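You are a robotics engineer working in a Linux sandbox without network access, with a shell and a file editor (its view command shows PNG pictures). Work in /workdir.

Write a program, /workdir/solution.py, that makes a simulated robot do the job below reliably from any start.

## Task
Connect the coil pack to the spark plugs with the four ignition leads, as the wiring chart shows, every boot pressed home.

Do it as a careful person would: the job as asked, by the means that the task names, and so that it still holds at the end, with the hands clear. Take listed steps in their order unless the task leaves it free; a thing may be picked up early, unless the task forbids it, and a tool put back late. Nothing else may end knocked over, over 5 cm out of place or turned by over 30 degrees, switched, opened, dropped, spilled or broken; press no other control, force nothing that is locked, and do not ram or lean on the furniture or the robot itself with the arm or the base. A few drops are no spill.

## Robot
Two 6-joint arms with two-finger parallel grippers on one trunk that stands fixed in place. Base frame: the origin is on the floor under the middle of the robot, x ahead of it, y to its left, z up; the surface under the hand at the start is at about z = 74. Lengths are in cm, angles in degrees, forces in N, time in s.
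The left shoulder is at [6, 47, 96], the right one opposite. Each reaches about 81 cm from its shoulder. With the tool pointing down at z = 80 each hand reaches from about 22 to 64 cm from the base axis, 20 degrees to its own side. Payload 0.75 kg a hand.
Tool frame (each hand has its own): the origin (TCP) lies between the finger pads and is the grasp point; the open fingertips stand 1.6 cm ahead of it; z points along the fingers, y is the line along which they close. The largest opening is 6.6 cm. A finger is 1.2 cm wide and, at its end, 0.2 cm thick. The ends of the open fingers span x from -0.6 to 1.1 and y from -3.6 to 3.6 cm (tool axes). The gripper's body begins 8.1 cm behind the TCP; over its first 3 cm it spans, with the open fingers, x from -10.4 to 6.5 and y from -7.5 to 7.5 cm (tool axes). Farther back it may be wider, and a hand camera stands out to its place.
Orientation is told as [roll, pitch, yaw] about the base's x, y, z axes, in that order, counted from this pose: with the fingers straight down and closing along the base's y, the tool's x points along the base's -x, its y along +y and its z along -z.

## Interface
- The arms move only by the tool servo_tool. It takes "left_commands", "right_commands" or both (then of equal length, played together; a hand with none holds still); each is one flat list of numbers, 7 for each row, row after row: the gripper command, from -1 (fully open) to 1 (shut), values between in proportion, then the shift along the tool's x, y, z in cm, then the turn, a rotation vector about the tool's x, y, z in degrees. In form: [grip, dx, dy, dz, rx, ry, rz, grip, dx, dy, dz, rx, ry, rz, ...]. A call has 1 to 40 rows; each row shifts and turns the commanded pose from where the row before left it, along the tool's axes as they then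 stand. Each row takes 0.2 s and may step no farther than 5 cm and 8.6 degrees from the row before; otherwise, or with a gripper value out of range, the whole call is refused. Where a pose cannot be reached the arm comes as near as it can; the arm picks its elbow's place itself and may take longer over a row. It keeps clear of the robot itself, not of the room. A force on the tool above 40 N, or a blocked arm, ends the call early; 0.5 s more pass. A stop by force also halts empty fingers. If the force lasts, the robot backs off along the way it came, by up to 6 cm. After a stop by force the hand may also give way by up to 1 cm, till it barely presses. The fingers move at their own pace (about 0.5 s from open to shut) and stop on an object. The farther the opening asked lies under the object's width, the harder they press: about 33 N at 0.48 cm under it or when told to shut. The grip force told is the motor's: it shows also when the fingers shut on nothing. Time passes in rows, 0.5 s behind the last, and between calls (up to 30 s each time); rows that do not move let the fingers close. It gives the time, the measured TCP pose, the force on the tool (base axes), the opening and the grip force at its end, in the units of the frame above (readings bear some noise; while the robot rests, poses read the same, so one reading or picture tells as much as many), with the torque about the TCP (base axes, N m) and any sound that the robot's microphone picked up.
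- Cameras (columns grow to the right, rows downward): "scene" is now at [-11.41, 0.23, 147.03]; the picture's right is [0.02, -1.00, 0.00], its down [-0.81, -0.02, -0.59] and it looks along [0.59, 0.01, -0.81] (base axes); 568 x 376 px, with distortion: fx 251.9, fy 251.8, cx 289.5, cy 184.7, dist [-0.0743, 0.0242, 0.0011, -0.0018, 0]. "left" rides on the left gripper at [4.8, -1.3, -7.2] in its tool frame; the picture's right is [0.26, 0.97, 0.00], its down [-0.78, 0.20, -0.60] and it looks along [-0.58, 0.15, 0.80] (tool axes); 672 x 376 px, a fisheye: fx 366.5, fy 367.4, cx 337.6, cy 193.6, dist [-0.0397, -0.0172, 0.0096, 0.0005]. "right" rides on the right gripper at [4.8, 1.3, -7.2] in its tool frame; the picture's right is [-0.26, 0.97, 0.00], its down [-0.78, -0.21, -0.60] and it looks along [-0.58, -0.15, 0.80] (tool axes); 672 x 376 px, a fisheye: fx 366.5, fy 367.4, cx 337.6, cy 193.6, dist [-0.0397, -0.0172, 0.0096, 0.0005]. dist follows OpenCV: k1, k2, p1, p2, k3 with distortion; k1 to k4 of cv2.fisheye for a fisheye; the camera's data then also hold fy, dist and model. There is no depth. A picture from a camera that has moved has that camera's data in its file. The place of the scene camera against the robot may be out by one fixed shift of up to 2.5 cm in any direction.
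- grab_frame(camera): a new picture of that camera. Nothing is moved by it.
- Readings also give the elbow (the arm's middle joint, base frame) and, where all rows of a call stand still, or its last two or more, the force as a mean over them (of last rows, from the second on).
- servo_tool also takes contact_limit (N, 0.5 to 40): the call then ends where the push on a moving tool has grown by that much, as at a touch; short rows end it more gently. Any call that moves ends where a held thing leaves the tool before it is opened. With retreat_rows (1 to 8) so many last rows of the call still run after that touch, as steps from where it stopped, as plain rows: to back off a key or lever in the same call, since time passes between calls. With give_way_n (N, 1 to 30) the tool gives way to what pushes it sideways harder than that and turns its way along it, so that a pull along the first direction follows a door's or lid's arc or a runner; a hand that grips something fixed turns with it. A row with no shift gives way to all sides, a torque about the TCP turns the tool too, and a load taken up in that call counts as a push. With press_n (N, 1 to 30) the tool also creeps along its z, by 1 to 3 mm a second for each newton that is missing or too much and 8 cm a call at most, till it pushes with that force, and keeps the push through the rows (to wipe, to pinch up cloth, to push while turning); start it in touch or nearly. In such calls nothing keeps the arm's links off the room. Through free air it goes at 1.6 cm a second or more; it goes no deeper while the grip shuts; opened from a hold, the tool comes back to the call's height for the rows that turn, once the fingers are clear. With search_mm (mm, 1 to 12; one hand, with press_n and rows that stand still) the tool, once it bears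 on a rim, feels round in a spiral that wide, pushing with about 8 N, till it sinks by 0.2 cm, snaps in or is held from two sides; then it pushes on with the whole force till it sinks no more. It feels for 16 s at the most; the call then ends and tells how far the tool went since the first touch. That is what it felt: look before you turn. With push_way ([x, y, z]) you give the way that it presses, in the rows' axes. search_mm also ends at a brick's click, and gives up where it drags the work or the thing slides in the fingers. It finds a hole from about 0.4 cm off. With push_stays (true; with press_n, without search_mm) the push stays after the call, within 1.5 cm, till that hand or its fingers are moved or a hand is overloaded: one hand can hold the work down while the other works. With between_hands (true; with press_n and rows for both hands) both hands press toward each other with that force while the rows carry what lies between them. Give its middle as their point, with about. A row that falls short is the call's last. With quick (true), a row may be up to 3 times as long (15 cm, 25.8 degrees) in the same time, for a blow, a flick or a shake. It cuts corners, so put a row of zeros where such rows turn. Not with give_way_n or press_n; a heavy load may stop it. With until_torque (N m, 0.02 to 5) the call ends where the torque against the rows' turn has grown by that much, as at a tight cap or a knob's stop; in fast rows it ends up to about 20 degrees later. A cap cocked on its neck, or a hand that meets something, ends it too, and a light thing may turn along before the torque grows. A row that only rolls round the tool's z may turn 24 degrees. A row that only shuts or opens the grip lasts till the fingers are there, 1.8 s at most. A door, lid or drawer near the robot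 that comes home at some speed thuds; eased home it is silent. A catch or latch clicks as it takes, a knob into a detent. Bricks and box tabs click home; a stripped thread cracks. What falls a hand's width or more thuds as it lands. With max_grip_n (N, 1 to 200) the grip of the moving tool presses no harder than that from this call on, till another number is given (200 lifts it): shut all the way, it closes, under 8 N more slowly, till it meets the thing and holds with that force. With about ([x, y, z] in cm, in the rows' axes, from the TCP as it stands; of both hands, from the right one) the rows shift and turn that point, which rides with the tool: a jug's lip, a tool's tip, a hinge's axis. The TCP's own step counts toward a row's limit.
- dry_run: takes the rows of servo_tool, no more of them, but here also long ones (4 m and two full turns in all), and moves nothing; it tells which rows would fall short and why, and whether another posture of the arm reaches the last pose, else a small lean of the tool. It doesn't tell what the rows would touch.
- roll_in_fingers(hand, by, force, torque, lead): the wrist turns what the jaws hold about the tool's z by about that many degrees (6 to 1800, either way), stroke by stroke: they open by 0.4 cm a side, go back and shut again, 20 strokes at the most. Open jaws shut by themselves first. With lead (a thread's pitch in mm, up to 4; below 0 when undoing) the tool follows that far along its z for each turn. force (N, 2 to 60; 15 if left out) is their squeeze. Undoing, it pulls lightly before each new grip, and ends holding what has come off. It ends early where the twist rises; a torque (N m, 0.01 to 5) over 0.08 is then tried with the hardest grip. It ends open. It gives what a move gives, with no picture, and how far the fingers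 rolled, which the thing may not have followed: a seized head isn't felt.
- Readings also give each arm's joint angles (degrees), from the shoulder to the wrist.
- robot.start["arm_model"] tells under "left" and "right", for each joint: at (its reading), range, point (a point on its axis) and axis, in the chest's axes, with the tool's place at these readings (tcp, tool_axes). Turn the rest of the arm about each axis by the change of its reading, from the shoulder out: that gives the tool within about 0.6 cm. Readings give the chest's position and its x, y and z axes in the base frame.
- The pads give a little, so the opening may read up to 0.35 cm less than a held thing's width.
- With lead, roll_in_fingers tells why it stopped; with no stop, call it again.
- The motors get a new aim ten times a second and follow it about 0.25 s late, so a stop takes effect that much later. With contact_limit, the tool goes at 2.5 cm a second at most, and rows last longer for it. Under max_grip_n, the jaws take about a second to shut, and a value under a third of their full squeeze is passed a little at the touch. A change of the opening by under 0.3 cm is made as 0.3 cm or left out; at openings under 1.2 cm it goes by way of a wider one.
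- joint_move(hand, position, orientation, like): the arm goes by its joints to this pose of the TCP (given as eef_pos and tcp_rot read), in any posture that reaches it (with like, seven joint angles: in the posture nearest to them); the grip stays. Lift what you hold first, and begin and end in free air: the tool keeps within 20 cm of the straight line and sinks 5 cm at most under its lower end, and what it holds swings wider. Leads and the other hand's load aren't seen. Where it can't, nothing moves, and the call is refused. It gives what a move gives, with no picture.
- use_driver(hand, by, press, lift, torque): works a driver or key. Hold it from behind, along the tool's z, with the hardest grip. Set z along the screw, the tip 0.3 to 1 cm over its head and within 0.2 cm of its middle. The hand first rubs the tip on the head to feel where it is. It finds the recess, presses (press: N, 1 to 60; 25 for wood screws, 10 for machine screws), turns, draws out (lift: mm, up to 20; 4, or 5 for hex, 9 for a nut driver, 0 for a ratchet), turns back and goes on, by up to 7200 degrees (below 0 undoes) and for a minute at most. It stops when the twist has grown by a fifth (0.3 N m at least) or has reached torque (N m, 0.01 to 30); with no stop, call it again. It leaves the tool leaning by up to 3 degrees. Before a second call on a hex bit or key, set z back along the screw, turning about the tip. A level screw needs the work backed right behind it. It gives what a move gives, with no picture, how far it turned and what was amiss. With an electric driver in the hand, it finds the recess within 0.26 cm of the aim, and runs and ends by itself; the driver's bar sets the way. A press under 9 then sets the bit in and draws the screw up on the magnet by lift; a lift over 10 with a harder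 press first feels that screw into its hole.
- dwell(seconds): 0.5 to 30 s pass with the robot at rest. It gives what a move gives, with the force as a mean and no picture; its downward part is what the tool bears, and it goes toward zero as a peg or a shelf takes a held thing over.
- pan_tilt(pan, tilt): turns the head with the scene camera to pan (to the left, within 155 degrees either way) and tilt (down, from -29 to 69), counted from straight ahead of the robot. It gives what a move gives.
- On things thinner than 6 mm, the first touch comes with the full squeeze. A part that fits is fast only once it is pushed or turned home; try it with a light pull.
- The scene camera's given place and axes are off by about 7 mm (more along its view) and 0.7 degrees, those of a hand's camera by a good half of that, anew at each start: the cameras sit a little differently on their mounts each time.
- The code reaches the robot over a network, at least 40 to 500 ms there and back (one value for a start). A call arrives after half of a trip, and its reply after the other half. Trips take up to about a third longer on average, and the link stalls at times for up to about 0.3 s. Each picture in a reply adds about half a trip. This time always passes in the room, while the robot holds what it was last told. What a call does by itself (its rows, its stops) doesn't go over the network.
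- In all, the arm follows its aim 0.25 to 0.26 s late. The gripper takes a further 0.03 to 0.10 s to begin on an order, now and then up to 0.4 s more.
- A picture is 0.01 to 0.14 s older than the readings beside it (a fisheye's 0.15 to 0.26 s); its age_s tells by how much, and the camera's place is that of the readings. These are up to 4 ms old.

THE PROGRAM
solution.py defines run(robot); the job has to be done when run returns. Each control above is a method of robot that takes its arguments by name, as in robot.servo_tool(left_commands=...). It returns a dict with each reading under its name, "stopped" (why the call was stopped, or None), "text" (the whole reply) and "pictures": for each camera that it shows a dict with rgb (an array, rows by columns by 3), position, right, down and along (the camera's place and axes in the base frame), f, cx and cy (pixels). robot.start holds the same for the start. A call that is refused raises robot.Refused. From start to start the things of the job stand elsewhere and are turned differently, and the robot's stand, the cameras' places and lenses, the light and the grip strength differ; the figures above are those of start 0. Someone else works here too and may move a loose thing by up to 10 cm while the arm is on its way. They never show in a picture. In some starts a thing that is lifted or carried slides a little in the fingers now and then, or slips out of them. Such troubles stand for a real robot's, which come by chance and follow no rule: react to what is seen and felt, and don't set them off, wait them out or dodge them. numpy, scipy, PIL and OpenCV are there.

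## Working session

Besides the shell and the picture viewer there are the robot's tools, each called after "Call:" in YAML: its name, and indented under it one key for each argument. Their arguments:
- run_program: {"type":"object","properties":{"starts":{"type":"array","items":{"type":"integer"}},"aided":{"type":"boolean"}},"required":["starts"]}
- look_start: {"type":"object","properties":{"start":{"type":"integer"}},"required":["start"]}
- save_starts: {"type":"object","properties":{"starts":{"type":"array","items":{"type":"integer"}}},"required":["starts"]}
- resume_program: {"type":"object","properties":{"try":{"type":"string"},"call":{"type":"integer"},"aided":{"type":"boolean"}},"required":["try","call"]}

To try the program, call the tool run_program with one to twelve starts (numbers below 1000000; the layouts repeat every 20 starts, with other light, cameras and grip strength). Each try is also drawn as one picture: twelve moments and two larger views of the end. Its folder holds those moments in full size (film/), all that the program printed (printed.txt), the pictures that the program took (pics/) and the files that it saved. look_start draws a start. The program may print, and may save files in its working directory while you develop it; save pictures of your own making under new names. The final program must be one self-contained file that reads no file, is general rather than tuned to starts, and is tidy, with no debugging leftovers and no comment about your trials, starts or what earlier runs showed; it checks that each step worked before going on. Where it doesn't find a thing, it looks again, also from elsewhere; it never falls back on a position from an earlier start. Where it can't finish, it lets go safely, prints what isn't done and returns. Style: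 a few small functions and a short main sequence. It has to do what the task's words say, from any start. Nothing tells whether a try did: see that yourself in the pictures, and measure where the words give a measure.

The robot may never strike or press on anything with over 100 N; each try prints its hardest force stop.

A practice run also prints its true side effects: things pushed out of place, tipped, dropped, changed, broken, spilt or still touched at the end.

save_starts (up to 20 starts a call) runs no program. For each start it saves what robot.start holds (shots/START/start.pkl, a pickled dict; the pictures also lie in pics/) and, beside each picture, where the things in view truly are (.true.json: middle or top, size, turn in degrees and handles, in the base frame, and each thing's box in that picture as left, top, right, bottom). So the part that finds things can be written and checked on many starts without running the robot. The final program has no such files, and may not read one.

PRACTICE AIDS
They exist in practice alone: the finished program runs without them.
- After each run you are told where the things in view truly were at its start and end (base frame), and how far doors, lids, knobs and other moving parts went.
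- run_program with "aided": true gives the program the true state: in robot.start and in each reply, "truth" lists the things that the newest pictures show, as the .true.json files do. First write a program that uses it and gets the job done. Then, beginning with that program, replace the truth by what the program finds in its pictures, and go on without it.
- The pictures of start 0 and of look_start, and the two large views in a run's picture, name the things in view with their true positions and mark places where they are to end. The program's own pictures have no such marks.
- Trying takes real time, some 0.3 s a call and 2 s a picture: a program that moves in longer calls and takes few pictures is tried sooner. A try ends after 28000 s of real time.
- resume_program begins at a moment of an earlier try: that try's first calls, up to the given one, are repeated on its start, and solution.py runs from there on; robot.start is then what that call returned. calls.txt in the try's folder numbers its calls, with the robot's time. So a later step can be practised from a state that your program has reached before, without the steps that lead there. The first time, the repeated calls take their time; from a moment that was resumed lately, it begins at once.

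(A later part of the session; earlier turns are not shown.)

```bash
cd /workdir; cat src/25_leads.py src/30_arm.py
```

```text
# ---------------------------------------------------------------- finding the leads

CABLE_RADIUS = 0.35
CABLE_LENGTH = 36


@dataclass(eq=False)
class Kind:
    """The shape of a boot. Places along it count from its tip."""
    name: str
    sections: tuple  # from, to, radius: the part that goes in, the part to hold, the neck
    colours: tuple  # place, radius, colour
    tilts: tuple  # how far the fingers may lean toward its tip, the best first
    cost: float  # what speaks against taking a lead by it

    def __post_init__(self):
        (_, self.depth, thin), (_, _, self.radius), (_, self.length, neck) = self.sections
        self.grip = self.sections[1][1] - 0.65
        sides = [(t, r, a, 0) for t0, t1, r in self.sections for t in np.linspace(t0 + 0.1, t1 - 0.1, 6) for a in (-90, 90)]
        rims = [(0.05, 0.72 * thin, a, 1) for a in (-45, -25, -8, 8, 25, 45)]
        rims += [(self.depth, self.radius, a, 1) for a in (-65, -52, -40, 40, 52, 65)]
        self.outline = np.array(sides + rims + [(self.length, neck, a, 2) for a in (-40, -15, 15, 40)]).T


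BLACK = Kind("long black boot", ((0.2, 4.75, 0.71), (4.75, 6.8, 1.29), (7.25, 8.2, 0.46)),
             ((0.7, 0.7, "dark"), (2.2, 0.7, "dark"), (3.7, 0.7, "dark"), (5.4, 0.95, "dark"), (6.2, 0.95, "dark"),
              (8.6, 0.35, "blue"), (9.4, 0.35, "blue")), (35, 39, 28, 22), 0)
GREY = Kind("short grey boot", ((0.15, 1.35, 0.31), (1.35, 3.7, 0.85), (4.1, 5.2, 0.5)),
            ((0.4, 0.25, "brass"), (0.8, 0.25, "brass"), (2.2, 0.7, "plain"), (3.2, 0.7, "plain"), (4.5, 0.45, "plain"),
             (5.6, 0.35, "blue"), (6.4, 0.35, "blue")), (37, 43, 50, 30, 22), 3)
PIECE = Kind("piece of cable", ((0, 0.5, CABLE_RADIUS), (0.5, 1.85, CABLE_RADIUS), (1.85, 2.4, CABLE_RADIUS)),
             ((0.3, 0.35, "blue"), (1.2, 0.35, "blue"), (2.1, 0.35, "blue")), (15,), 8)


@dataclass(eq=False)
class Boot:
    kind: Kind
    tip: np.ndarray
    way: np.ndarray  # from the cable toward the tip
    score: float = 0.0
    squash: np.ndarray = field(default_factory=lambda: np.eye(3))  # how a grip flattens it

    def at(self, place):
        return self.tip - np.multiply.outer(place, self.way)

    @property
    def middle(self):
        return self.at(self.kind.grip)

    @property
    def across(self):
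        return np.linalg.svd(self.way[None])[2][1:]

    def moved(self, T):
        return Boot(self.kind, apply(T, self.tip), T[:3, :3] @ self.way, self.score)

    def points(self):
        """Points a cable's radius under the surface."""
        ring = spin(2, np.arange(0, 360, 60))[:, 0, :2] @ self.across
        return np.vstack([self.at(t) + ring * (r - CABLE_RADIUS)
                          for t0, t1, r in self.kind.sections for t in np.linspace(t0 + 0.3, t1 - 0.3, int(t1 - t0) + 1)])


@dataclass(eq=False)
class Lead:
    black: Boot
    cable: np.ndarray  # from the black boot on
    grey: Boot = None

    @cached_property
    def pieces(self):
        """Places to pinch the cable, toward the black boot and toward the grey one."""
        def near(cable):
            ways = unit(cable[:-2] - cable[2:])
            return [Boot(PIECE, cable[i + 1] + PIECE.grip * ways[i], ways[i]) for i in (1, 4, 7)]
        return near(self.cable), near(self.cable[::-1])

    def moved(self, T):
        return Lead(self.black.moved(T), apply(T, self.cable), self.grey and self.grey.moved(T))

    def points(self, aimed_at=None, carried=None):
        """Points all over the lead, without what the hand is after and without what a carried part drags along."""
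        boots, cable = [boot for boot in (self.black, self.grey) if boot], self.cable
        near_black, near_grey = self.pieces
        if carried in [self.black, *near_black]:
            return np.zeros((0, 3))
        if carried in boots + near_grey:
            boots, cable = boots[:1], cable[:6]
        if aimed_at in boots + near_black + near_grey:
            boots = [boot for boot in boots if boot is not aimed_at]
            cable = cable[norm(cable - aimed_at.at(aimed_at.kind.length), axis=-1) > (3.5 if aimed_at.kind is PIECE else 2.5)]
        return np.vstack([cable] + [boot.points() for boot in boots])

    def course(self):
        """The middle line from tip to tip, five points a cm."""
        line = np.vstack([self.black.at(np.arange(8.0)), self.cable] + ([self.grey.at(np.arange(4.0, -1, -1))] if self.grey else []))
        return np.linspace(line[:-1], line[1:], 5, endpoint=False, axis=1).reshape(-1, 3)


@lru_cache(maxsize=40)
def colour_map(view, colour):
    """How many pixels deep each pixel lies in a patch of the colour; negative outside."""
    r, g, b = cv2.GaussianBlur(view.rgb, (0, 0), 0.7).transpose(2, 0, 1)
    warmth = (r - b) / (r + b + 20)
    mask = {"blue": warmth < -0.2, "brass": warmth > 0.33, "plain": (np.abs(warmth + 0.04) < 0.12) & (g > 55),
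            "dark": (np.abs(warmth) < 0.2) & (g < 95)}[colour]
    inside, outside = (cv2.distanceTransform(m.astype(np.uint8), cv2.DIST_L2, 5) for m in (mask, ~mask))
    return cv2.GaussianBlur(np.minimum(inside, 99) - np.minimum(outside, 99), (0, 0), 0.7)


@lru_cache(maxsize=20)
def edge_map(view, blur):
    """Thin edges, smeared by blur pixels, as vectors at twice the angle of their normals."""
    image = cv2.GaussianBlur(16 * np.sqrt(view.rgb), (0, 0), 1.0)
    gradient = cv2.Sobel(image, -1, 1, 0) + 1j * cv2.Sobel(image, -1, 0, 1)
    doubled = (gradient ** 2).mean(-1)
    slope = np.sqrt(doubled) * 16
    thin = cv2.Canny(slope.real.astype(np.int16), slope.imag.astype(np.int16), 80, 120, L2gradient=True) > 0
    edges = thin * doubled / (np.abs(doubled) + 20 ** 2)
    return cv2.GaussianBlur(np.dstack([edges.real, edges.imag]).astype(np.float32), (0, 0), blur) * 2.5 * blur


def evidence(views, points, radius, colour):
    """How well the views agree that a rod of this colour runs through the points: from -2 to 1."""
    total = 0
    for view in views:
        pixels, scale, seen = view.sight(points)
        value = np.clip(sample(colour_map(view, colour), pixels) * scale / radius, -2, 1)
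        if colour == "blue":
            value = np.maximum(value, np.where(sample(colour_map(view, "dark"), pixels) > 0, -0.7, -2))
        total = total + np.stack([value * seen, seen])
    return total[0] / np.maximum(total[1] + 0.5, 2.5)


def colour_score(views, kind, tips, ways):
    return np.mean([evidence(views, tips - t * ways, r, colour) for t, r, colour in kind.colours], 0)


def edge_score(view, kind, tips, ways, blur, squash=np.eye(3)):
    """The share of the boot's outline that lies on edges of the picture, smeared by blur cm."""
    t, r, angle, role = kind.outline[..., None]
    tips, ways = tips[:, None], ways[:, None]
    axis = tips - t * ways
    to_eye = view.eye - axis
    near = (to_eye - ways * dot(to_eye, ways)) @ inv(squash)
    angle = np.where(role == 0, np.sign(angle) * np.arccos(r / np.maximum(norm(near, axis=-1, keepdims=True), 2)),
                     np.radians(angle))
    near = unit(near) * np.where((role == 1) & (dot(to_eye, ways) > 0), -1, 1)
    side = np.cross(ways, near)
    points = axis + r * (near * np.cos(angle) + side * np.sin(angle)) @ squash
    along = np.where(role == 0, ways, (side * np.cos(angle) - near * np.sin(angle)) @ squash)
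    pixels, scale, seen = view.sight(points)
    u, v = np.moveaxis(unit(view.pixels(points + 0.05 * along) - pixels), -1, 0)
    edges = sample(edge_map(view, max(1, round(blur / np.median(scale)))), pixels)
    return (np.minimum(edges[..., 0] * (v * v - u * u) - edges[..., 1] * 2 * u * v, 1) * seen).mean(-1)


def fit_boot(views, boot, cm=0.3, degrees=8, prior=None):
    """The pose near the given one that best fits the pictures, found by narrowing random search."""
    kind, random = boot.kind, np.random.default_rng(0)
    mean, spread = np.zeros(5), np.diag([cm] * 3 + [np.radians(degrees)] * 2) ** 2
    for blur in np.repeat([0.25, 0.12, 0.06], 5):
        x = random.multivariate_normal(mean, spread, 200)
        ways = unit(boot.way + x[:, 3:] @ boot.across)
        tips = boot.middle + x[:, :3] + kind.grip * ways
        scores = 0.4 * colour_score(views, kind, tips, ways) + (prior(tips, ways) if prior else 0)
        scores += np.sort([edge_score(view, kind, tips, ways, blur, boot.squash) for view in views], 0)[-4:].mean(0)
        elite = x[np.argsort(scores)[-30:]]
        mean, spread = elite.mean(0), 0.3 * spread + 0.7 * (elite - mean).T @ (elite - mean) / 30
    return Boot(kind, tips[scores.argmax()], ways[scores.argmax()], scores.max())


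def spot_cables(view):
    """Points on the table where a scene picture shows long thin blue things."""
    r, _, b = view.rgb.transpose(2, 0, 1)
    cold = (b - r) / (b + r + 20)
    thin = cv2.morphologyEx(cold, cv2.MORPH_TOPHAT, np.ones((7, 7)))
    points = view.on_plane(np.argwhere((cold > 0.03) & (thin > 0.17))[:, ::-1], UP * (TABLE + 0.5))
    points = points[(np.abs(points - [44, 0, TABLE]) < [26, 64, 1]).all(-1)]
    points = points[best_apart(points, points[:, 0], 2, 200)]
    return points[(norm(points[:, None] - points, axis=-1) < 9).sum(-1) > 5]


def blue_cloud(views, low, high):
    """Points on cables within a box."""
    points = grid(*map(np.arange, low, high, [0.75] * 3))
    points = points[evidence(views, points, CABLE_RADIUS, "blue") > -0.3]
    points = (points[:, None] + grid(*[(-0.25, 0, 0.25)] * 3)).reshape(-1, 3)
    scores = evidence(views, points, CABLE_RADIUS, "blue")
    return points[scores > 0.25][best_apart(points[scores > 0.25], scores[scores > 0.25], 0.55, 600)]


def directions(count):
    """Unit vectors spread evenly over the sphere."""
    z, angle = np.linspace(-1, 1, count), np.arange(count) * np.pi * (3 - 5 ** 0.5)
    return np.column_stack([np.sqrt(1 - z * z) * np.cos(angle), np.sqrt(1 - z * z) * np.sin(angle), z])


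def find_boots(views, kind, cloud, least=0.45):
    """The boots of this kind in which cables of the cloud end."""
    ways = np.tile(directions(400), (len(cloud), 1))
    tips = np.repeat(cloud, 400, 0) + (kind.length + 0.4) * ways
    scores = np.zeros(len(tips))
    for t, r, colour in kind.colours[::-1]:
        scores += evidence(views, tips - t * ways, r, colour)
        keep = np.argsort(scores)[-max(len(scores) // 2, 500):]
        tips, ways, scores = tips[keep], ways[keep], scores[keep]
    scores = scores / len(kind.colours) + np.mean([edge_score(view, kind, tips, ways, 0.25) for view in views], 0)
    seeds = [i for i in best_apart(tips - kind.grip * ways, scores, 1.5, 6) if scores[i] > 0.2]
    boots = [fit_boot(views, Boot(kind, tips[i], ways[i])) for i in seeds]
    order = best_apart(np.array([b.middle for b in boots]), [b.score for b in boots], 1.6 * kind.radius, 6)
    return [boots[i] for i in order if boots[i].score > least]


def trace(views, black, greys):
    """The lead that begins in a black boot: its cable, a point a cm, and which of the grey boots it ends in."""
    bends = np.vstack([[0, 0, 0], 0.15 * directions(14), 0.33 * directions(30), 0.55 * directions(40)])
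    paths, ways, scores = black.at(black.kind.length)[None, None], -black.way[None], np.zeros(1)
    endings = []
    for length in range(1, CABLE_LENGTH + 3):
        onward = unit(ways[:, None] + bends)
        points = paths[:, -1:] + onward
        gain = evidence(views, points, CABLE_RADIUS, "blue") - 3 * (1 - dot(onward, ways[:, None])[..., 0])
        gain -= 3 * np.maximum(TABLE - points[..., 2], 0)
        if length > 5:
            gain -= (norm(points[:, :, None] - paths[:, None, :-4], axis=-1) < 0.6).any(-1)
        scores = (scores[:, None] + gain).ravel()
        points, onward = points.reshape(-1, 3), onward.reshape(-1, 3)
        keep = np.argsort(scores)[-2500:]
        keep = keep[best_apart(np.c_[points, onward][keep], scores[keep], 0.35, 80)]
        paths = np.concatenate([paths[keep // len(bends)], points[keep, None]], 1)
        ways, scores = onward[keep], scores[keep]
        for grey in greys if length >= CABLE_LENGTH - 2 else ():
            miss = norm(paths[:, -1] - grey.at(grey.kind.length), axis=-1) + norm(ways - grey.way, axis=-1)
            endings += [(scores[i] - 3 * miss[i], paths[i], grey) for i in np.flatnonzero(miss < 1.5)]
        if length == CABLE_LENGTH:
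            endings.append((scores[0] - 12, paths[0], None))
    return Lead(black, *max(endings, key=lambda e: e[0])[1:])


# ---------------------------------------------------------------- the arms

FLANGE = np.array([[0.0, 0.0, 1.0], [0.0, 1.0, 0.0], [-1.0, 0.0, 0.0]])
MID_POSTURE = np.array([55.0, 25.0, 80.0, 0.0, 70.0, 20.0])
ERROR_DOUBT = np.r_[1.2, 1.0, 1.2, 3.0, 2.0, 3.0, [0.3] * 6, [0.4] * 3, [0.35] * 3]
SAG = np.array([0.0, -0.6, -0.2, 0.0, 0.0, 0.0])  # the lead that a joint needs against gravity
FRICTION = np.array([0.25, 0.55, 0.45, 0.25, 0.2, 0.3])  # and against its friction
WIDEST = 6.6
HAND_BOXES = np.array([[[-2.3, -7.7, -10], [2.3, 7.7, -7.5]], [[2.3, -2.5, -9.5], [6.5, 2.5, -7.2]],
                       [[-10.4, -3, -13.5], [0, 3, -10]], [[-3.5, -3.5, -22], [3.5, 3.5, -10]]])
HAND_POINTS = np.vstack([grid(*map(np.linspace, low, high, np.int_((high - low) / 3.2) + 2)) for low, high in HAND_BOXES])
FINGER = np.array([[1.6, -0.5, 1.1, 0.25], [0, -0.9, 1.5, 0.9], [-1.5, -1.4, 1.9, 1.6], [-3, -2, 2.4, 2.3],
                   [-5.3, -2.7, 3.1, 2.8]])  # sections: z, from x, to x, thickness


def finger_sections(z):
    return [np.interp(-z, -FINGER[:, 0], FINGER[:, k]) for k in (1, 2, 3)]


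def finger_points(opening):
    """Points along the edges of both fingers, in the tool frame."""
    z = np.array([1.6, 0.8, 0, -1, -2, -3.2, -4.5, -6])
    x0, x1, thick = finger_sections(z)
    return np.vstack([np.column_stack([x, side * (opening / 2 + out * thick), z])
                      for side in (-1, 1) for x in (x0, x1) for out in (0, 1)])


def finger_boxes(opening, slices):
    """Both fingers as stacks of boxes in the tool frame."""
    z = 1.6 - 9.1 * np.linspace(0, 1, slices + 1) ** 1.5
    x0, x1, thick = finger_sections((z[1:] + z[:-1]) / 2)
    inner = np.full(slices, opening / 2)
    return np.vstack([np.transpose([[x0, y0, z[1:]], [x1, y1, z[:-1]]], (2, 0, 1))
                      for y0, y1 in ((inner, inner + thick), (-inner - thick, -inner))])


def hand_boxes(opening):
    """The hand as boxes in the tool frame, with the gap between its fingers filled."""
    one, other = np.split(finger_boxes(opening, 5), 2)
    return np.vstack([HAND_BOXES, np.stack([other[:, 0], one[:, 1]], 1)])


class Arm:
    """One arm. Its poses and joint angles q are the true ones: readings corrected by the calibration."""

    def __init__(self, robot, side):
        model = robot.start["arm_model"][side]
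        points = np.array(model["point"])
        upper = points[3] - points[1]
        self.robot, self.side, self.sign = robot, side, 1 if side == "left" else -1
        self.mirror = np.array([-self.sign, 1, 1, -self.sign, 1, -self.sign])
        self.shoulder = points[1] + robot.start["chest position"]
        self.lengths = norm(upper), norm(points[5] - points[3]), norm(model["tcp"] - points[5])
        self.bend = np.degrees(np.arctan2(norm(upper[:2]), upper[2])) * np.sign(upper[0]) - model["at"][1]
        self.limits = np.delete(model["range"], 2, 0) + np.array([7, -7])
        self.errors = np.zeros(18)  # joint offsets, joint slopes, the camera's turn and shift on its mount
        self.reading, self.opening, self.heard = robot.start, WIDEST, ""
        self.aim = self.read_pose()
        self.field = View(robot.start["pictures"][side])  # the camera's field of view, in the tool frame
        self.field.T = self.mount = inv(self.aim) @ self.field.T
        self.field.block(np.eye(4), finger_boxes(WIDEST - 0.3, 20))
        self.trail = None  # the postures since the thing in the fingers was picked up

    def chain(self, q):
        """The elbow, the wrist and the tool's pose."""
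        a = np.moveaxis(q * self.mirror, -1, 0)
        base = spin(2, a[0])
        elbow = self.shoulder + (base @ spin(1, a[1] + self.bend - 90))[..., 0] * self.lengths[0]
        fore = base @ spin(1, a[1] + a[2] - 90)
        wrist = elbow + fore[..., 0] * self.lengths[1]
        hand = fore @ spin(0, a[3]) @ spin(1, a[4]) @ spin(0, a[5])
        return elbow, wrist, pose(hand @ FLANGE, wrist + hand[..., 0] * self.lengths[2])

    def tool(self, q):
        return self.chain(q)[2]

    def solve(self, T):
        """The joint angles for a pose, with the elbow up and the wrist bent forward; a stretched arm if too far."""
        upper, fore, hand = self.lengths
        x, y, z = np.moveaxis(apply(T, [0, 0, -hand]) - self.shoulder, -1, 0)
        fold = np.arccos(np.clip((x * x + y * y + z * z - upper ** 2 - fore ** 2) / (2 * upper * fore), -1, 1))
        lean = np.arctan2(np.hypot(x, y), z) - np.arctan2(fore * np.sin(fold), upper + fore * np.cos(fold))
        swing, lean, fold = np.degrees([np.arctan2(y, x), lean, fold])
        M = transposed(spin(2, swing) @ spin(1, lean + fold - 90)) @ T[..., :3, :3] @ FLANGE.T
        M = np.moveaxis(M, (-2, -1), (0, 1))
        wrist = np.arctan2(M[1, 0], -M[2, 0]), np.arccos(np.clip(M[0, 0], -1, 1)), np.arctan2(M[0, 1], M[0, 2])
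        return np.stack([swing, lean - self.bend, fold + self.bend, *np.degrees(wrist)], -1) * self.mirror

    def ease(self, q):
        """How many degrees the joints are from their limits and from a stretched elbow or wrist."""
        inside = np.minimum(q - self.limits[:, 0], self.limits[:, 1] - q).min(-1)
        return np.minimum.reduce([inside, q[..., 2] - 27, q[..., 4] - 12, 150 - q[..., 2]])

    def slip(self, q, errors=None):
        """What the true joint angles have beyond their readings."""
        errors = self.errors if errors is None else errors
        return errors[:6] + errors[6:12] * np.radians(q - MID_POSTURE)

    def camera(self, q_read, errors=None):
        errors = self.errors if errors is None else errors
        return self.tool(q_read + self.slip(q_read, errors)) @ self.mount @ nudge(errors[12:])

    def read(self, name):
        return self.reading[f"{self.side}_{name}"]

    def read_pose(self):
        R = Rotation.from_euler("xyz", self.read("tcp_rot"), degrees=True).as_matrix()
        return pose(R @ TOOL_DOWN, self.read("eef_pos"))

    @property
    def q(self):
        q = self.solve(self.read_pose())
        return q + self.slip(q)

    @property
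    def T(self):
        return self.tool(self.q)

    def relax(self):
        """Sets the commanded pose to where the arm is, which ends any push."""
        self.aim = self.read_pose()
        angles = Rotation.from_matrix(self.aim[:3, :3] @ TOOL_DOWN).as_euler("xyz", degrees=True)
        with suppress(self.robot.Refused):
            self.reading = self.robot.joint_move(hand=self.side, position=self.aim[:3, 3].tolist(),
                                                 orientation=angles.tolist(), like=self.read("joint angles"))

    def send(self, poses, **options):
        """Plays commanded poses, one a row."""
        rows = []
        for B in poses:
            d = gap(self.aim, B)
            n = int(max(1, np.ceil(norm(d[:3]) / 8.4), np.ceil(norm(d[3:]) / 4.8)))
            start = self.aim
            for k in range(1, n + 1):
                step = gap(self.aim, start @ nudge(d * k / n))
                rows.append([1 - 2 * self.opening / WIDEST, *step[3:], *step[:3]])
                self.aim = start @ nudge(d * k / n)
        for i in range(0, len(rows), 40):
            commands = {self.side + "_commands": np.ravel(rows[i:i + 40]).tolist()}
            self.reading = self.robot.servo_tool(**commands, **options)
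            self.heard = str(self.reading.get("heard"))
            stopped = self.reading["stopped"] or "out of reach" in self.reading["text"] and "out of reach"
            if stopped:
                self.relax()
                raise Trouble(f"the {self.side} arm was stopped ({stopped})")

    def follow(self, path, **options):
        """Runs through true joint angles, leading each joint by what it trails."""
        if self.trail:
            self.trail += list(path)
        lead = SAG + FRICTION * np.tanh(np.diff([self.q, *path], axis=0) / 0.15)
        self.send(self.tool(path - self.slip(path - self.slip(path)) + lead), **options)

    def line(self, T, step=2.0, **options):
        self.follow(self.solve(between(self.T, T, step)), **options)

    def retrace(self):
        """Goes back the way it came since it picked something up."""
        trail, self.trail = np.array(self.trail), None
        self.follow(trail[np.abs(trail - self.q).max(1).argmin()::-1])

    def fingers(self, opening):
        self.opening = opening
        self.send([self.aim] * 2)

    def correct(self, point, goal, R, fine=0.03):
        """One command that takes a point of the tool frame to the goal, with a lead against the joints' friction."""
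        q, read, ordered = self.q, self.solve(self.read_pose()), self.solve(self.aim)
        need = self.solve(pose(R, goal - R @ point)) - q
        need[3:] *= np.abs(need[3:]) > 0.4
        need[:3] = 0
        here = apply(self.tool(q + need), point)
        J = (apply(self.tool(q + need + np.eye(6)[:3]), point) - here).T
        need[:3] = np.linalg.solve(J, goal - here)
        least = SAG + 0.6 * FRICTION * np.sign(need)
        lead = np.where(need > 0, np.maximum(ordered - read, least), np.minimum(ordered - read, least))
        lead = np.clip(lead, SAG - 3 * FRICTION, SAG + 3 * FRICTION)
        moves = np.abs(need) * np.r_[norm(J, axis=0), 1, 1, 1] > fine
        self.send([self.tool(np.where(moves, read + need + lead, ordered))])

    def settle(self, point, goal, R, within, tries=8):
        """Works a point of the tool frame onto the goal. Returns how far off it stays."""
        for _ in range(tries):
            if norm(goal - apply(self.T, point)) < within:
                break
            self.correct(point, goal, R, within / 2)
        return norm(goal - apply(self.T, point))

    def press(self, force, R, twist=0.0, circle=0.0):
        """Pushes straight down, holding the orientation R but twisting to and fro or circling, which frees what would
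        jam. Tells whether something snapped."""
        phases = np.r_[0, 0, 0, np.arange(45, 721, 45), 0, 0]
        places = self.aim[:3, 3] + circle * spin(2, phases)[..., 0] * (phases > 0)[:, None]
        with suppress(Trouble):
            self.send(pose(spin(2, twist * np.sin(np.radians(phases))) @ R, places),
                      press_n=force, push_way=(-UP @ self.aim[:3, :3]).tolist(), give_way_n=1)
        self.aim = self.read_pose()
        return "snap" in self.heard
```

```bash
cd /workdir; cat src/40_room.py
```

```text
# ---------------------------------------------------------------- moving about and looking

ROBOT_BOXES = np.array([[[-40, -65, 0], [18.5, 65, 83]], [[-2, 39, 0], [14, 55, 100]], [[-2, -55, 0], [14, -39, 100]]])


class Cell:
    """The robot and what it knows of the room."""

    def __init__(self, robot):
        self.robot = robot
        self.arms = [Arm(robot, "left"), Arm(robot, "right")]
        self.random = np.random.default_rng(0)
        self.engine = self.chart = self.wiring = None
        self.sightings = []
        self.fitted = {}  # the leads on the engine, by well
        self.loose = {arm: [] for arm in self.arms}  # the leads that lie about
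        self.home = set()  # the wells and towers whose boots are pressed home
        self.mishaps = []  # the tool poses at which something went wrong
        self.mind()

    def other(self, arm):
        return self.arms[arm is self.arms[0]]

    def hole(self, name):
        return apply(self.engine, {**WELLS, **TOWERS}[name])

    def mind(self, **exceptions):
        """Makes the known leads the obstacles."""
        leads = itertools.chain(self.fitted.values(), *self.loose.values())
        self.obstacles = cKDTree(np.vstack([np.zeros(3)] + [lead.points(**exceptions) for lead in leads]))

    def from_things(self, points):
        """Each point's distance from the engine and the chart; from anywhere these may be, till they are found."""
        if self.engine is None:
            return points[..., 2] - TABLE - 10
        local = apply(inv(self.engine), points)
        if self.chart is None:
            chart = np.maximum(0.85 * (8.5 - local[..., 0]) + 0.4 * local[..., 2], np.abs(local[..., 1]) - 36)
            chart = np.maximum(chart, local[..., 2] - 28)
        else:
            chart = box_distance(apply(inv(self.chart), points), CHART_BOX) - 0.7
        return np.minimum(box_distance(local, ENGINE_BOXES), chart)

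    def from_room(self, points):
        return np.minimum.reduce([self.from_things(points), box_distance(points, ROBOT_BOXES), points[..., 2] - TABLE])

    def from_leads(self, points, reach=4):
        return np.minimum(self.obstacles.query(points, distance_upper_bound=reach)[0], reach) - CABLE_RADIUS

    def from_arm(self, arm, points):
        elbow, wrist, T = arm.chain(arm.q)
        hand = box_distance(apply(inv(T), points), hand_boxes(arm.read("width")))
        share = np.clip(dot(points - elbow, wrist - elbow) / dot(wrist - elbow, wrist - elbow), 0, 1)
        return np.minimum(hand, norm(points - elbow - share * (wrist - elbow), axis=-1) - 4.5)

    def clearances(self, arm, q, opening, load=None):
        """How far the fingers (with their load) and the rest of the hand stay from solid things, and all from leads."""
        elbow, wrist, T = arm.chain(q)
        carried = apply(T, np.zeros((0, 3)) if load is None else load)
        forearm = np.linspace(elbow, wrist, 7, axis=-2) - 4 * UP
        parts = np.hstack([apply(T, finger_points(opening)), carried]), np.hstack([apply(T, HAND_POINTS), forearm])
        solid = [np.minimum(self.from_room(p), self.from_arm(self.other(arm), p) - 2).min(-1) for p in parts]
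        near = self.obstacles.data[cKDTree(apply(T, [0, 0, -8])).query(self.obstacles.data)[0] < 15]
        hand = box_distance(apply(inv(T), near), hand_boxes(opening)).min(-1, initial=4) - CABLE_RADIUS
        return np.stack([*solid, np.minimum(hand, self.from_leads(np.hstack([carried, forearm])).min(-1))], -1)

    def route(self, arm, goal, load=None, strain=None):
        """A way to the goal in joint space, bent to keep clear of things; None if there is none."""
        start, wanted = arm.q, np.array([2.5, 3.0, 2.0])
        least = np.minimum(self.clearances(arm, np.array([start, goal]), arm.opening, load).min(0), wanted)

        def way(bends, steps):
            t = np.linspace(0, 1, steps + 1)[:, None]
            bend = (bends[..., None, :6] * (1 - t) + bends[..., None, 6:] * t) * np.abs(np.sin(np.pi * t)) ** 0.8
            return start + (goal - start) * t + bend

        def judge(q):
            clear = self.clearances(arm, q.reshape(-1, 6), arm.opening, load).reshape(*q.shape[:-1], 3)
            T = arm.tool(q)
            faults = short(clear, wanted) ** 2 @ [2, 2, 1] + 20 * short(clear[..., 2], 0.3)
            faults += 0.3 * short(arm.ease(q), 3) ** 2 + (strain(T) if strain else 0)
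            lengths = norm(np.diff(T[..., :3, 3], axis=-2), axis=-1) + 0.1 * norm(np.diff(q, axis=-2), axis=-1)
            return ((0.3 + faults[..., 1:] + faults[..., :-1]) * lengths).sum(-1), clear.min(-2), arm.ease(q).min(-1)

        best, spread = np.zeros(12), np.tile([7, 6, 9, 12, 12, 12], 2)
        _, clear, ease = judge(way(best, 24))
        if (clear < least - 0.1).any() or ease < 0 or strain:
            bends = np.tile(grid(np.arange(-36, 37, 12), np.arange(-30, 21, 10), np.arange(-30, 46, 15), [0], [0], [0]), 2)
            for steps in (14, 17, 20, 23, 26, 30):
                elite = bends[np.argsort(judge(way(bends, steps))[0])[:8]]
                best, spread = elite[0], 0.6 * spread + 0.25 * elite.std(0)
                bends = best + spread * np.vstack([np.zeros(12), self.random.normal(size=(50, 12))])
            _, clear, ease = judge(way(best, 30))
        if (clear[:2] < np.minimum(least[:2], 1.2) - 0.4).any() or ease < min(-4, arm.ease(start) - 1):
            return None
        fine = way(best, 200)
        effort = np.maximum(norm(np.diff(arm.tool(fine)[:, :3, 3], axis=0), axis=-1) / 3.5,
                            np.abs(np.diff(fine, axis=0)).max(-1) / 7).cumsum() * (1 if load is None else 1.5)
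        shares = (1 - np.cos(np.linspace(0, np.pi, int(1.25 * effort[-1]) + 3)[1:])) / 2
        return fine[1:][np.searchsorted(effort / effort[-1], shares)]

    def travel(self, arm, goal, **options):
        path = self.route(arm, goal, **options)
        if path is None:
            raise Trouble(f"the {arm.side} arm finds no way to {arm.tool(goal)[:3, 3].round()}")
        arm.follow(path)

    def resting(self, arm):
        return arm.solve(pose(spin(2, -20 * arm.sign) @ TOOL_DOWN, [29, 40 * arm.sign, 104]))

    def rest(self, arm):
        if np.abs(arm.q - self.resting(arm)).max() > 6:
            self.travel(arm, self.resting(arm))
        arm.opening = WIDEST

    def snapshot(self, arm):
        """A picture from a hand at rest, placed by the arm's joints."""
        arm.send([arm.aim])
        view = View(self.robot.grab_frame(camera=arm.side)["pictures"][arm.side])
        view.q_read = arm.solve(view.T @ inv(arm.mount))
        view.T = arm.camera(view.q_read)
        view.block(arm.T, finger_boxes(arm.read("width") + 0.2 * (arm.opening == 0), 20))
        return view

    def look(self, arm, anchor=True):
        """A picture from a hand that knows what is hidden in it; placed by the engine's marks where these show."""
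        view, other = self.snapshot(arm), self.other(arm)
        view.block(other.T, np.vstack([HAND_BOXES, finger_boxes(other.read("width"), 12)]))
        view.block(self.engine, ENGINE_BOXES)
        if self.chart is not None:
            view.block(self.chart, CHART_BOX)
        if anchor:
            register(view, self.engine, rough=False)
        return view

    def aimed(self, arm, target, azimuth, elevation, roll, distance):
        """The joint angles that point the hand's camera at a target."""
        R = spin(2, azimuth) @ spin(1, elevation)
        eye = target - R[..., 0] * np.expand_dims(distance, -1)
        R = R @ spin(0, roll) @ FLANGE @ spin(2, 90 + 15 * arm.sign) @ spin(0, -8)
        return arm.solve(pose(R, eye) @ inv(arm.mount @ nudge(arm.errors[12:])))

    def safe_to_look(self, arm, q):
        q = q[arm.ease(q) > 3]
        return q[(self.clearances(arm, q, WIDEST) > [4.5, 4.5, 3]).all(-1)] if len(q) else q

    def go_to_first(self, arm, postures):
        """Moves the open hand to the first of the postures that it finds a way to."""
        arm.opening = WIDEST
        path = next((p for p in (self.route(arm, q) for q in postures[:4]) if p is not None), None)
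        if path is not None:
            arm.follow(path)
        return path is not None

    def viewpoints(self, arm, targets, distance, lowest):
        """Postures to look from, and what each would tell about the places of the targets."""
        n, draw = 1500, self.random.uniform
        aims = targets.mean(0) + (self.random.choice(targets, n) - targets.mean(0)) * draw(0, 0.6, (n, 1))
        q = self.aimed(arm, aims + draw(-0.12, 0.12, (n, 3)) * distance, draw(-150, 60, n) * arm.sign,
                       draw(lowest, 88, n), draw(-50, 50, n), distance * draw(1, 1.35, n))
        q = self.safe_to_look(arm, q)[:220]
        T = arm.tool(q)
        pixels, _, seen = arm.field.sight(apply(inv(T), targets))
        seen &= (np.abs(pixels / arm.field.size - 0.5) < 0.46).all(-1)
        eyes = apply(T, arm.mount[:3, 3])[:, None]
        rays = (targets[:, None] + unit(eyes - targets)[:, :, None] * np.arange(1.6, 18, 1.1)[:, None])[seen]
        clear = np.minimum(self.from_things(rays), self.from_arm(self.other(arm), rays)).min(-1) > 0
        weights = seen * 1.0
        weights[seen] = clear * np.where(self.from_leads(rays, 1.2).min(-1) > 0.45, 1, 0.1)
        return q, knowledge(eyes, targets, weights)

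    def watch(self, arms, targets, count, distance, lowest, earlier=()):
        """Takes that many more pictures, each from where it tells most about the places of the targets."""
        views = list(earlier)
        for _ in range(count):
            known = 0.05 * np.eye(3) + sum(knowledge(view.eye, targets, view.sight(targets)[2]) for view in views)
            choices = []
            for arm in arms:
                q, news = self.viewpoints(arm, targets, distance, lowest)
                gain = np.linalg.slogdet(known + news)[1].mean(-1) - 0.002 * np.abs(q - arm.q).max(-1)
                choices.append((gain.max(initial=-99), arm, q[np.argsort(-gain)]))
            for _, arm, q in sorted(choices, key=lambda choice: -choice[0]):
                if self.go_to_first(arm, q):
                    views.append(self.look(arm))
                    break
        return views

    def calibrate(self, arm):
        """Takes a picture of the engine, and fits the engine's pose and both arms' errors to all such pictures."""
        view = self.snapshot(arm)
        covariance = register(view, self.engine, rough=True)
        if covariance is None:
            return
        weight = np.linalg.cholesky(inv(covariance + np.diag([0.1] * 3 + [0.05] * 3) ** 2)).T
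        self.sightings.append((arm, view.q_read, inv(self.engine) @ view.T, weight))

        def unpack(x):
            return pose(spin(2, x[0]), [x[1], x[2], TABLE]), dict(zip(self.arms, x[3:].reshape(2, -1)))

        def misfit(x):
            E, errors = unpack(x)
            seen = [W @ gap(E @ local, a.camera(q, errors[a])) for a, q, local, W in self.sightings]
            return np.r_[np.ravel(seen), x[3:] / np.tile(ERROR_DOUBT, 2)]

        x = np.r_[turn_of(self.engine[:3, :3])[2], self.engine[:2, 3], self.arms[0].errors, self.arms[1].errors]
        self.engine, errors = unpack(least_squares(misfit, x, loss="soft_l1", f_scale=2, max_nfev=8, x_scale="jac").x)
        for a in self.arms:
            a.errors = errors[a]


def knowledge(eye, targets, weights):
    """What a look from the eye tells about each target's place: much across the line of sight, nothing along it."""
    ray = unit(targets - eye)[..., None]
    return (np.eye(3) - ray * transposed(ray)) * (weights * (30 / norm(targets - eye, axis=-1)) ** 2)[..., None, None]


def find_engine(cell):
    """Clears the head's view and finds the engine roughly."""
    for arm in cell.arms:
        arm.relax()
        arm.line(arm.tool(cell.resting(arm)), step=3)
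    for tilt in (52, 45, 60):
        cell.robot.pan_tilt(pan=0, tilt=tilt)
        cell.engine = spot_engine(View(cell.robot.grab_frame(camera="scene")["pictures"]["scene"]))
        if cell.engine is not None:
            return
    raise Trouble("the engine is not in sight")


def calibrate_arms(cell):
    """Lets each hand look at the engine from many sides, which tells how far its readings are off."""
    changes = grid((0, -12, 12, -25, 25), (0, -10, 10, -20), (0, -25, 25), (0, 4, 8))
    changes = changes[np.argsort(norm(changes / [12, 10, 25, 4], axis=-1))]
    for arm in cell.arms:
        for wish in ((25, 55, 0), (55, 35, 0), (60, 65, 70), (90, 60, 30), (-10, 40, 0), (0, 70, -60), (30, 28, -30)):
            angles = (np.r_[wish, 28] + changes) * [-arm.sign, 1, -arm.sign, 1]
            if cell.go_to_first(arm, cell.safe_to_look(arm, cell.aimed(arm, apply(cell.engine, [-7, 0, 5]), *angles.T))):
                cell.calibrate(arm)
        cell.rest(arm)
        if sum(sighting[0] is arm for sighting in cell.sightings) < 4:
            raise Trouble(f"the {arm.side} hand's camera does not find the engine")


def find_wiring(cell):
    """Reads from the chart which tower belongs to each well."""
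    place, views = np.r_[apply(cell.engine, [12, 0, 0])[:2], 0], []
    angles = grid(np.arange(-40, 41, 10), (25, 33, 41), (-25, 0, 25), (34, 38, 42))
    angles = angles[np.argsort(norm((angles - [0, 30, 0, 38]) / [15, 10, 15, 6], axis=-1))]
    for arm, aside in zip(itertools.cycle(cell.arms), (0, 0, -7, 7, 9, -9, -18, 18)):
        target = apply(chart_pose(place), [0, aside - 2, 17])
        if cell.go_to_first(arm, cell.safe_to_look(arm, cell.aimed(arm, target, *angles.T))):
            views.append(cell.look(arm))
            cell.rest(arm)
            place, count = locate_chart(views, place)
            cell.wiring = count >= 7 and len(views) > 1 and read_chart(views, chart_pose(place))
            if cell.wiring:
                cell.chart = chart_pose(place)
                return
    raise Trouble("the wiring chart cannot be read")
```

```bash
cd /workdir; cat src/50_hand.py
```

```text
# ---------------------------------------------------------------- taking, carrying and plugging in a boot

def pinched(kind, tilt, depth):
    """A boot in the tool frame, held that deep with the fingers tilted toward its tip."""
    way = spin(1, -tilt)[:, 0]
    return Boot(kind, np.array([0.35, 0, depth]) + kind.grip * way, way)


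def placements(held, tip, way, step=5):
    """All the tool poses that give the held boot this tip and way."""
    def frame(axis):
        across = np.linalg.svd(axis[None])[2][1]
        return np.column_stack([axis, across, np.cross(axis, across)])

    R = frame(way) @ spin(0, np.arange(0, 360, step)) @ frame(held.way).T
    return pose(R, tip - R @ held.tip)


def backed(T, by):
    return T @ pose(np.eye(3), [0, 0, -by])


def lead_in(T):
    """The pose from which a hand comes in to hover at the pose T."""
    return shifted(T, 1.5 * UP - 6 * unit(T[..., :3, 2] * [1, 1, 0]))


def awkwardness(cell, arm, stages):
    """A cost for each of the candidates that pass through these stages (poses, opening); infinite if one cannot."""
    postures = [arm.solve(T) for T, _ in stages]
    ease = np.min([arm.ease(q) for q in postures], 0)
    cost, able = np.full(len(ease), np.inf), ease > 0
    if not able.any():
        return cost
    clear = np.min([cell.clearances(arm, q[able], opening) for q, (_, opening) in zip(postures, stages)], 0)
    faults = short(clear, [0.05, 1.6, 1.0]) ** 2 @ [30, 2, 3] + short(ease[able], 13) ** 2 / 30
    for mishap in cell.mishaps:
        off = inv(mishap) @ stages[0][0][able]
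        faults += 4 * (norm(off[:, :3, 3], axis=-1) < 9) * np.exp(-(norm(turn_of(off[:, :3, :3]), axis=-1) / 18) ** 2)
    cost[able] = np.where((clear > [-0.15, 0.5, -1]).all(-1), faults + 30 * short(clear[:, 2], 0.1), np.inf)
    return cost


def berth(cell, arm, held, hole, hanging=None):
    """The best tool pose with the held boot home in the hole, and its cost. What hangs beside it must find a footing."""
    T = placements(held, hole - held.kind.depth * UP, -UP)
    shut, loose = 2 * held.kind.radius, 2 * held.kind.radius + 0.9
    bowed, hover = T @ nudge([0, -3, 0, 0, 0, 0]), shifted(T, (held.kind.depth + 2.5) * UP)
    stages = [(T, loose), (bowed, loose), (backed(T, 6), loose), (hover, shut), (lead_in(hover), shut)]
    cost = awkwardness(cell, arm, stages) + 0.5 * (1 - T[:, :3, 2] @ arm.T[:3, 2])
    if hanging is not None:
        foot = apply(inv(cell.engine) @ T, hanging)[:, :2]
        from_wells = np.min([norm(foot - well[:2], axis=-1) for well in WELLS.values()], 0)
        crowded = short(cell.from_leads(apply(T, hanging) + 4 * UP, 7), 5.5)
        cost += np.minimum((short([4, 12.5], np.abs(foot)) ** 2).sum(-1) + short(from_wells, 3) ** 2 + crowded ** 2, 10)
    return T[cost.argmin()], cost.min()


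def lay_by(cell, arm, held, plugged=None):
    """The best tool pose that lays what is held in a free lane on the table, and its cost.
    If the lead's other end is a plugged boot, the lane lies within the cable's reach."""
    if plugged is None:
        x, y, heading = grid((33, 37), np.arange(24, 49, 4) * arm.sign, (165, 180, 195)).T
    else:
        heading = np.arange(100, 161, 15) * arm.sign
        x, y, _ = (plugged.tip + 19 * spin(2, heading)[..., 0]).T
    middles, ways = np.column_stack([x, y, np.full(len(x), TABLE + 1.8)]), spin(2, heading)[..., 0]
    lanes = middles[:, None] - ways[:, None] * np.linspace(-7, 2 if plugged else 22, 8)[:, None] + 2 * UP
    crowded = (short(np.minimum(cell.from_things(lanes), cell.from_leads(lanes, 10)), 9) ** 2).mean(-1)
    freest = np.argsort(crowded)[:4]
    T = np.vstack([placements(held, middles[i] + held.kind.grip * ways[i], ways[i], 10) for i in freest])
    loose = 2 * held.kind.radius + 0.9
    cost = awkwardness(cell, arm, [(T, loose), (shifted(T, (5 if plugged else 21) * UP), loose)])
    cost += 0.3 * crowded[freest].repeat(36) + 10 * T[:, 2, 1] ** 2
    return T[cost.argmin()], cost.min()


def approach(T, boot):
    """The way from a grasp back to where the hand comes from."""
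    z = T[..., :3, 2]
    return unit(0.6 * UP - unit(z - boot.way * dot(z, boot.way)))


@dataclass(eq=False)
class Grasp:
    arm: Arm
    boot: Boot
    T: np.ndarray
    held: Boot
    cost: float


def plan_grasp(cell, arm, boot, tilts, onward, sink):
    """The grasp of a boot that best suits its place, a push down by sink, and the pose that onward finds for it."""
    kind, best = boot.kind, Grasp(arm, boot, None, None, np.inf)
    for tilt, depth in itertools.product(tilts or kind.tilts, (0.7, 1.2)):
        held = pinched(kind, tilt, depth)
        T = placements(held, boot.tip, boot.way)
        shifts = [k * approach(T, boot) for k in (0, 1.5, 3.5, 6)] + [-sink * UP] * (sink > 0)
        cell.mind(aimed_at=boot)
        cost = awkwardness(cell, arm, [(shifted(T, shift), 2 * kind.radius + 1.4) for shift in shifts])
        cost += kind.cost + 0.02 * abs(tilt - kind.tilts[0]) + 3 * (depth - 0.7) + 3 * T[:, 2, 1] ** 2
        if cost.min() < best.cost:
            cell.mind(carried=boot)
            total = cost.min() + (onward(cell, arm, held)[1] if onward else 0)
            best = min(best, Grasp(arm, boot, T[cost.argmin()], held, total), key=lambda grasp: grasp.cost)
    cell.mind()
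    return best


def best_grasp(cell, arms, boots, onward=None, tilts=None, sink=0):
    """The best grasp of any of the boots by any of the arms; None if there is none."""
    options = [plan_grasp(cell, arm, boot, tilts, onward, sink) for arm in arms for boot in boots]
    return min((grasp for grasp in options if np.isfinite(grasp.cost)), key=lambda grasp: grasp.cost, default=None)


def look_again(cell, arm, boot):
    """The boot as the hand finds it from close by, or None if it is not where it was."""
    view = cell.look(arm, anchor=False)
    ray = unit(boot.middle - view.eye)

    def prior(tips, ways):
        return -0.3 * ((tips - boot.kind.grip * ways - boot.middle) @ ray) ** 2 - 8 * ((ways - boot.way) @ ray) ** 2

    found = fit_boot([view, view], boot, 0.35, 5, prior)
    return found if found.score > 0.4 and norm(found.middle - boot.middle) < 1.2 else None


def take(cell, grasp):
    """Closes the fingers on the boot."""
    if grasp is None:
        raise Trouble("no hand can get at the lead")
    arm, boot, kind = grasp.arm, grasp.boot, grasp.boot.kind
    back = approach(grasp.T, boot)
    arm.opening = 2 * kind.radius + 1.4
    cell.rest(cell.other(arm))
    cell.travel(arm, arm.solve(shifted(grasp.T, 6 * back)))
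    found = look_again(cell, arm, boot)
    if found is None:
        raise Trouble(f"the {kind.name} is no longer where it was")
    shift = found.middle - boot.middle
    T = shifted(grasp.T, shift - UP * min(shift[2], 0) * (abs(boot.way[2]) < 0.5))
    arm.line(shifted(T, 2.5 * back), step=1.5)
    arm.settle(np.zeros(3), T[:3, 3] + 2.2 * back, T[:3, :3], 0.4)
    arm.line(shifted(T, 0.8 * back), step=0.8)
    arm.settle(np.zeros(3), T[:3, 3] + 0.6 * back, T[:3, :3], 0.2, tries=4)
    arm.settle(np.zeros(3), T[:3, 3], T[:3, :3], 0.13, tries=5)
    arm.fingers(0)
    check_grip(arm, kind)
    arm.trail = [arm.q]


def check_grip(arm, kind):
    if not 1.2 * kind.radius - 0.2 < arm.read("width") < 2 * kind.radius + 0.3:
        raise Trouble(f"the {arm.side} hand does not hold the {kind.name} properly")


def let_go(cell, arm, opening):
    """Opens the fingers and draws the hand back."""
    arm.relax()
    arm.fingers(opening)
    arm.trail = None
    T = arm.T
    ways = unit(-T[:3, 2] + np.outer([0.15, 0.6, 2], UP))
    paths = [arm.solve(shifted(T, np.outer(np.arange(1, 8, 1.3), way))) for way in ways]
    merits = [min(arm.ease(q).min(), -2) + min(cell.clearances(arm, q[2:], opening)[:, :2].min(), 0.5) for q in paths]
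    arm.follow(paths[np.argmax(merits)], contact_limit=33)


def hoist(cell, arm, held):
    """Lifts a loose lead till it hangs free."""
    T = arm.T
    dip, inward = np.cross(T[:3, :3] @ held.way, -UP), unit((arm.shoulder - T[:3, 3]) * [1, 1, 0])
    moves = [(angle * dip, rise * UP + k * inward) for angle, rise in ((15, 25), (35, 23), (0, 27), (25, 15))
             for k in (0, 4, 8)]
    stages = [np.array([pose(turn(share * r) @ T[:3, :3], T[:3, 3] + share * shift) for r, shift in moves])
              for share in (0.4, 0.7, 1)]
    cost = awkwardness(cell, arm, [(stage, 2 * held.kind.radius) for stage in stages]) + 0.3 * np.arange(len(moves))
    arm.line(stages[-1][cost.argmin()], step=1.5)
    check_grip(arm, held.kind)


def dangling(cell, held, aside):
    """A cost for the tool poses in which a lead that hangs from the held boot would drag on something."""
    def strain(T):
        bend = apply(T, held.at(held.kind.length + 11) + aside)
        tail = bend[..., None, :] - np.outer(np.arange(0, 25, 4), UP)
        return (short(np.minimum(cell.from_room(tail), cell.from_leads(tail)), 2.5) ** 2).sum(-1)
    return strain


def tethered(held, plugged):
    """A cost for the tool poses that stretch a plugged lead, or lift its end so high that it may hook other cables."""
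    def strain(T):
        tip = apply(T, held.tip)
        return short(25, norm(tip - plugged.middle, axis=-1)) ** 2 + short(TABLE + 14, tip[..., 2]) ** 2
    return strain


def bring(cell, arm, held, T, strain):
    """Moves what is held to a tool pose."""
    load = np.vstack([held.points()[::2], held.at(held.kind.length + np.arange(1, 5))])
    cell.travel(arm, arm.solve(T), load=load, strain=strain)
    check_grip(arm, held.kind)


def carry(cell, arm, held, hole, strain=None, hanging=None):
    """Brings the held boot upright over the hole, fingers first."""
    T, cost = berth(cell, arm, held, hole, hanging)
    if np.isinf(cost):
        raise Trouble(f"the {arm.side} hand has no room to plug in the {held.kind.name}")
    T = shifted(T, (held.kind.depth + 2.5) * UP)
    bring(cell, arm, held, lead_in(T), strain)
    arm.line(T, step=1.2)


def measure(cell, arm, held, hole):
    """The boot's pose in the fingers, as seen by this hand and from two sides by the other."""
    guess, y = held.moved(arm.T), arm.T[:3, 1]
    guess.squash = np.eye(3) - np.outer(y, y) * short(arm.read("width") / (2 * held.kind.radius - 0.15), 1)
    targets = np.vstack([guess.at(np.linspace(0, held.kind.depth + 0.3, 4)), hole + 0.5 * UP])
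    views = cell.watch([cell.other(arm)], targets, 2, 21, 12, [cell.look(arm)])
    found = max((fit_boot(views, guess, *doubt) for doubt in ((0.15, 3), (0.5, 12))), key=lambda boot: boot.score)
    return found.moved(inv(arm.T))


def lean(arm, held):
    """The rotation vector that stands the held boot on its tip."""
    return np.degrees(np.cross(arm.T[:3, :3] @ held.way, -UP))


def enter(arm, held, hole):
    """Lowers the tip into the hole in small steps. Tells whether it went in."""
    R, stalls = turn(lean(arm, held)) @ arm.T[:3, :3], 0
    arm.settle(held.tip, hole + 0.35 * UP, R, 0.08)
    for _ in range(14):
        off = apply(arm.T, held.tip) - hole
        step = 0.45 if off[2] < -0.4 else 0.22 if norm(off[:2]) < 0.1 or off[2] < -0.2 else 0
        arm.correct(held.tip, hole + (off[2] - step) * UP, R)
        depth = -(apply(arm.T, held.tip) - hole)[2]
        stalls = stalls + 1 if step and depth + off[2] < 0.06 and depth > -0.2 else 0
        if stalls == 2 or depth > min(0.55 * held.kind.depth, 1.6):
            break
    arm.press(7, arm.aim[:3, :3], circle=0.2)
    return (hole - apply(arm.T, held.tip))[2] > 0.45


def press_home(arm, held, hole):
    """Presses harder and harder till the boot snaps in."""
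    if held.kind is BLACK:
        arm.trail = None  # it stands in its well by itself, so there is no need to take it back
    R = arm.read_pose()[:3, :3]
    snapped = any(arm.press(force, R, twist=4) for force in (13, 17, 20, 23, 26, 28, 30))
    if not snapped and (hole - apply(arm.T, held.tip))[2] < held.kind.depth - 0.1:
        raise Trouble(f"the {held.kind.name} does not snap in")
    arm.press(13, R, twist=1)


def plug_in(cell, arm, held, hole):
    """Lines up the held boot, which hovers over the hole, and presses it home."""
    for _ in range(6):
        found = measure(cell, arm, held, hole)
        if found.score < 0.3:
            continue
        surprise, held = norm(found.tip - held.tip) + 8 * norm(found.way - held.way), found
        R = turn(lean(arm, held)) @ arm.T[:3, :3]
        home = arm.solve(pose(R, hole - held.kind.depth * UP - R @ held.tip))
        if arm.ease(home) < -3 or cell.clearances(arm, home[None], 2 * held.kind.radius)[0, 1] < 0.2:
            carry(cell, arm, held, hole)
            continue
        arm.line(pose(R, hole + 1.3 * UP - R @ held.tip), step=0.8)
        check_grip(arm, held.kind)
        if surprise > 1.1:
            continue
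        if enter(arm, held, hole):
            return press_home(arm, held, hole)
        arm.relax()
        arm.line(shifted(arm.T, 2 * UP), step=0.8)
    raise Trouble(f"the {held.kind.name} does not go into its hole")
```

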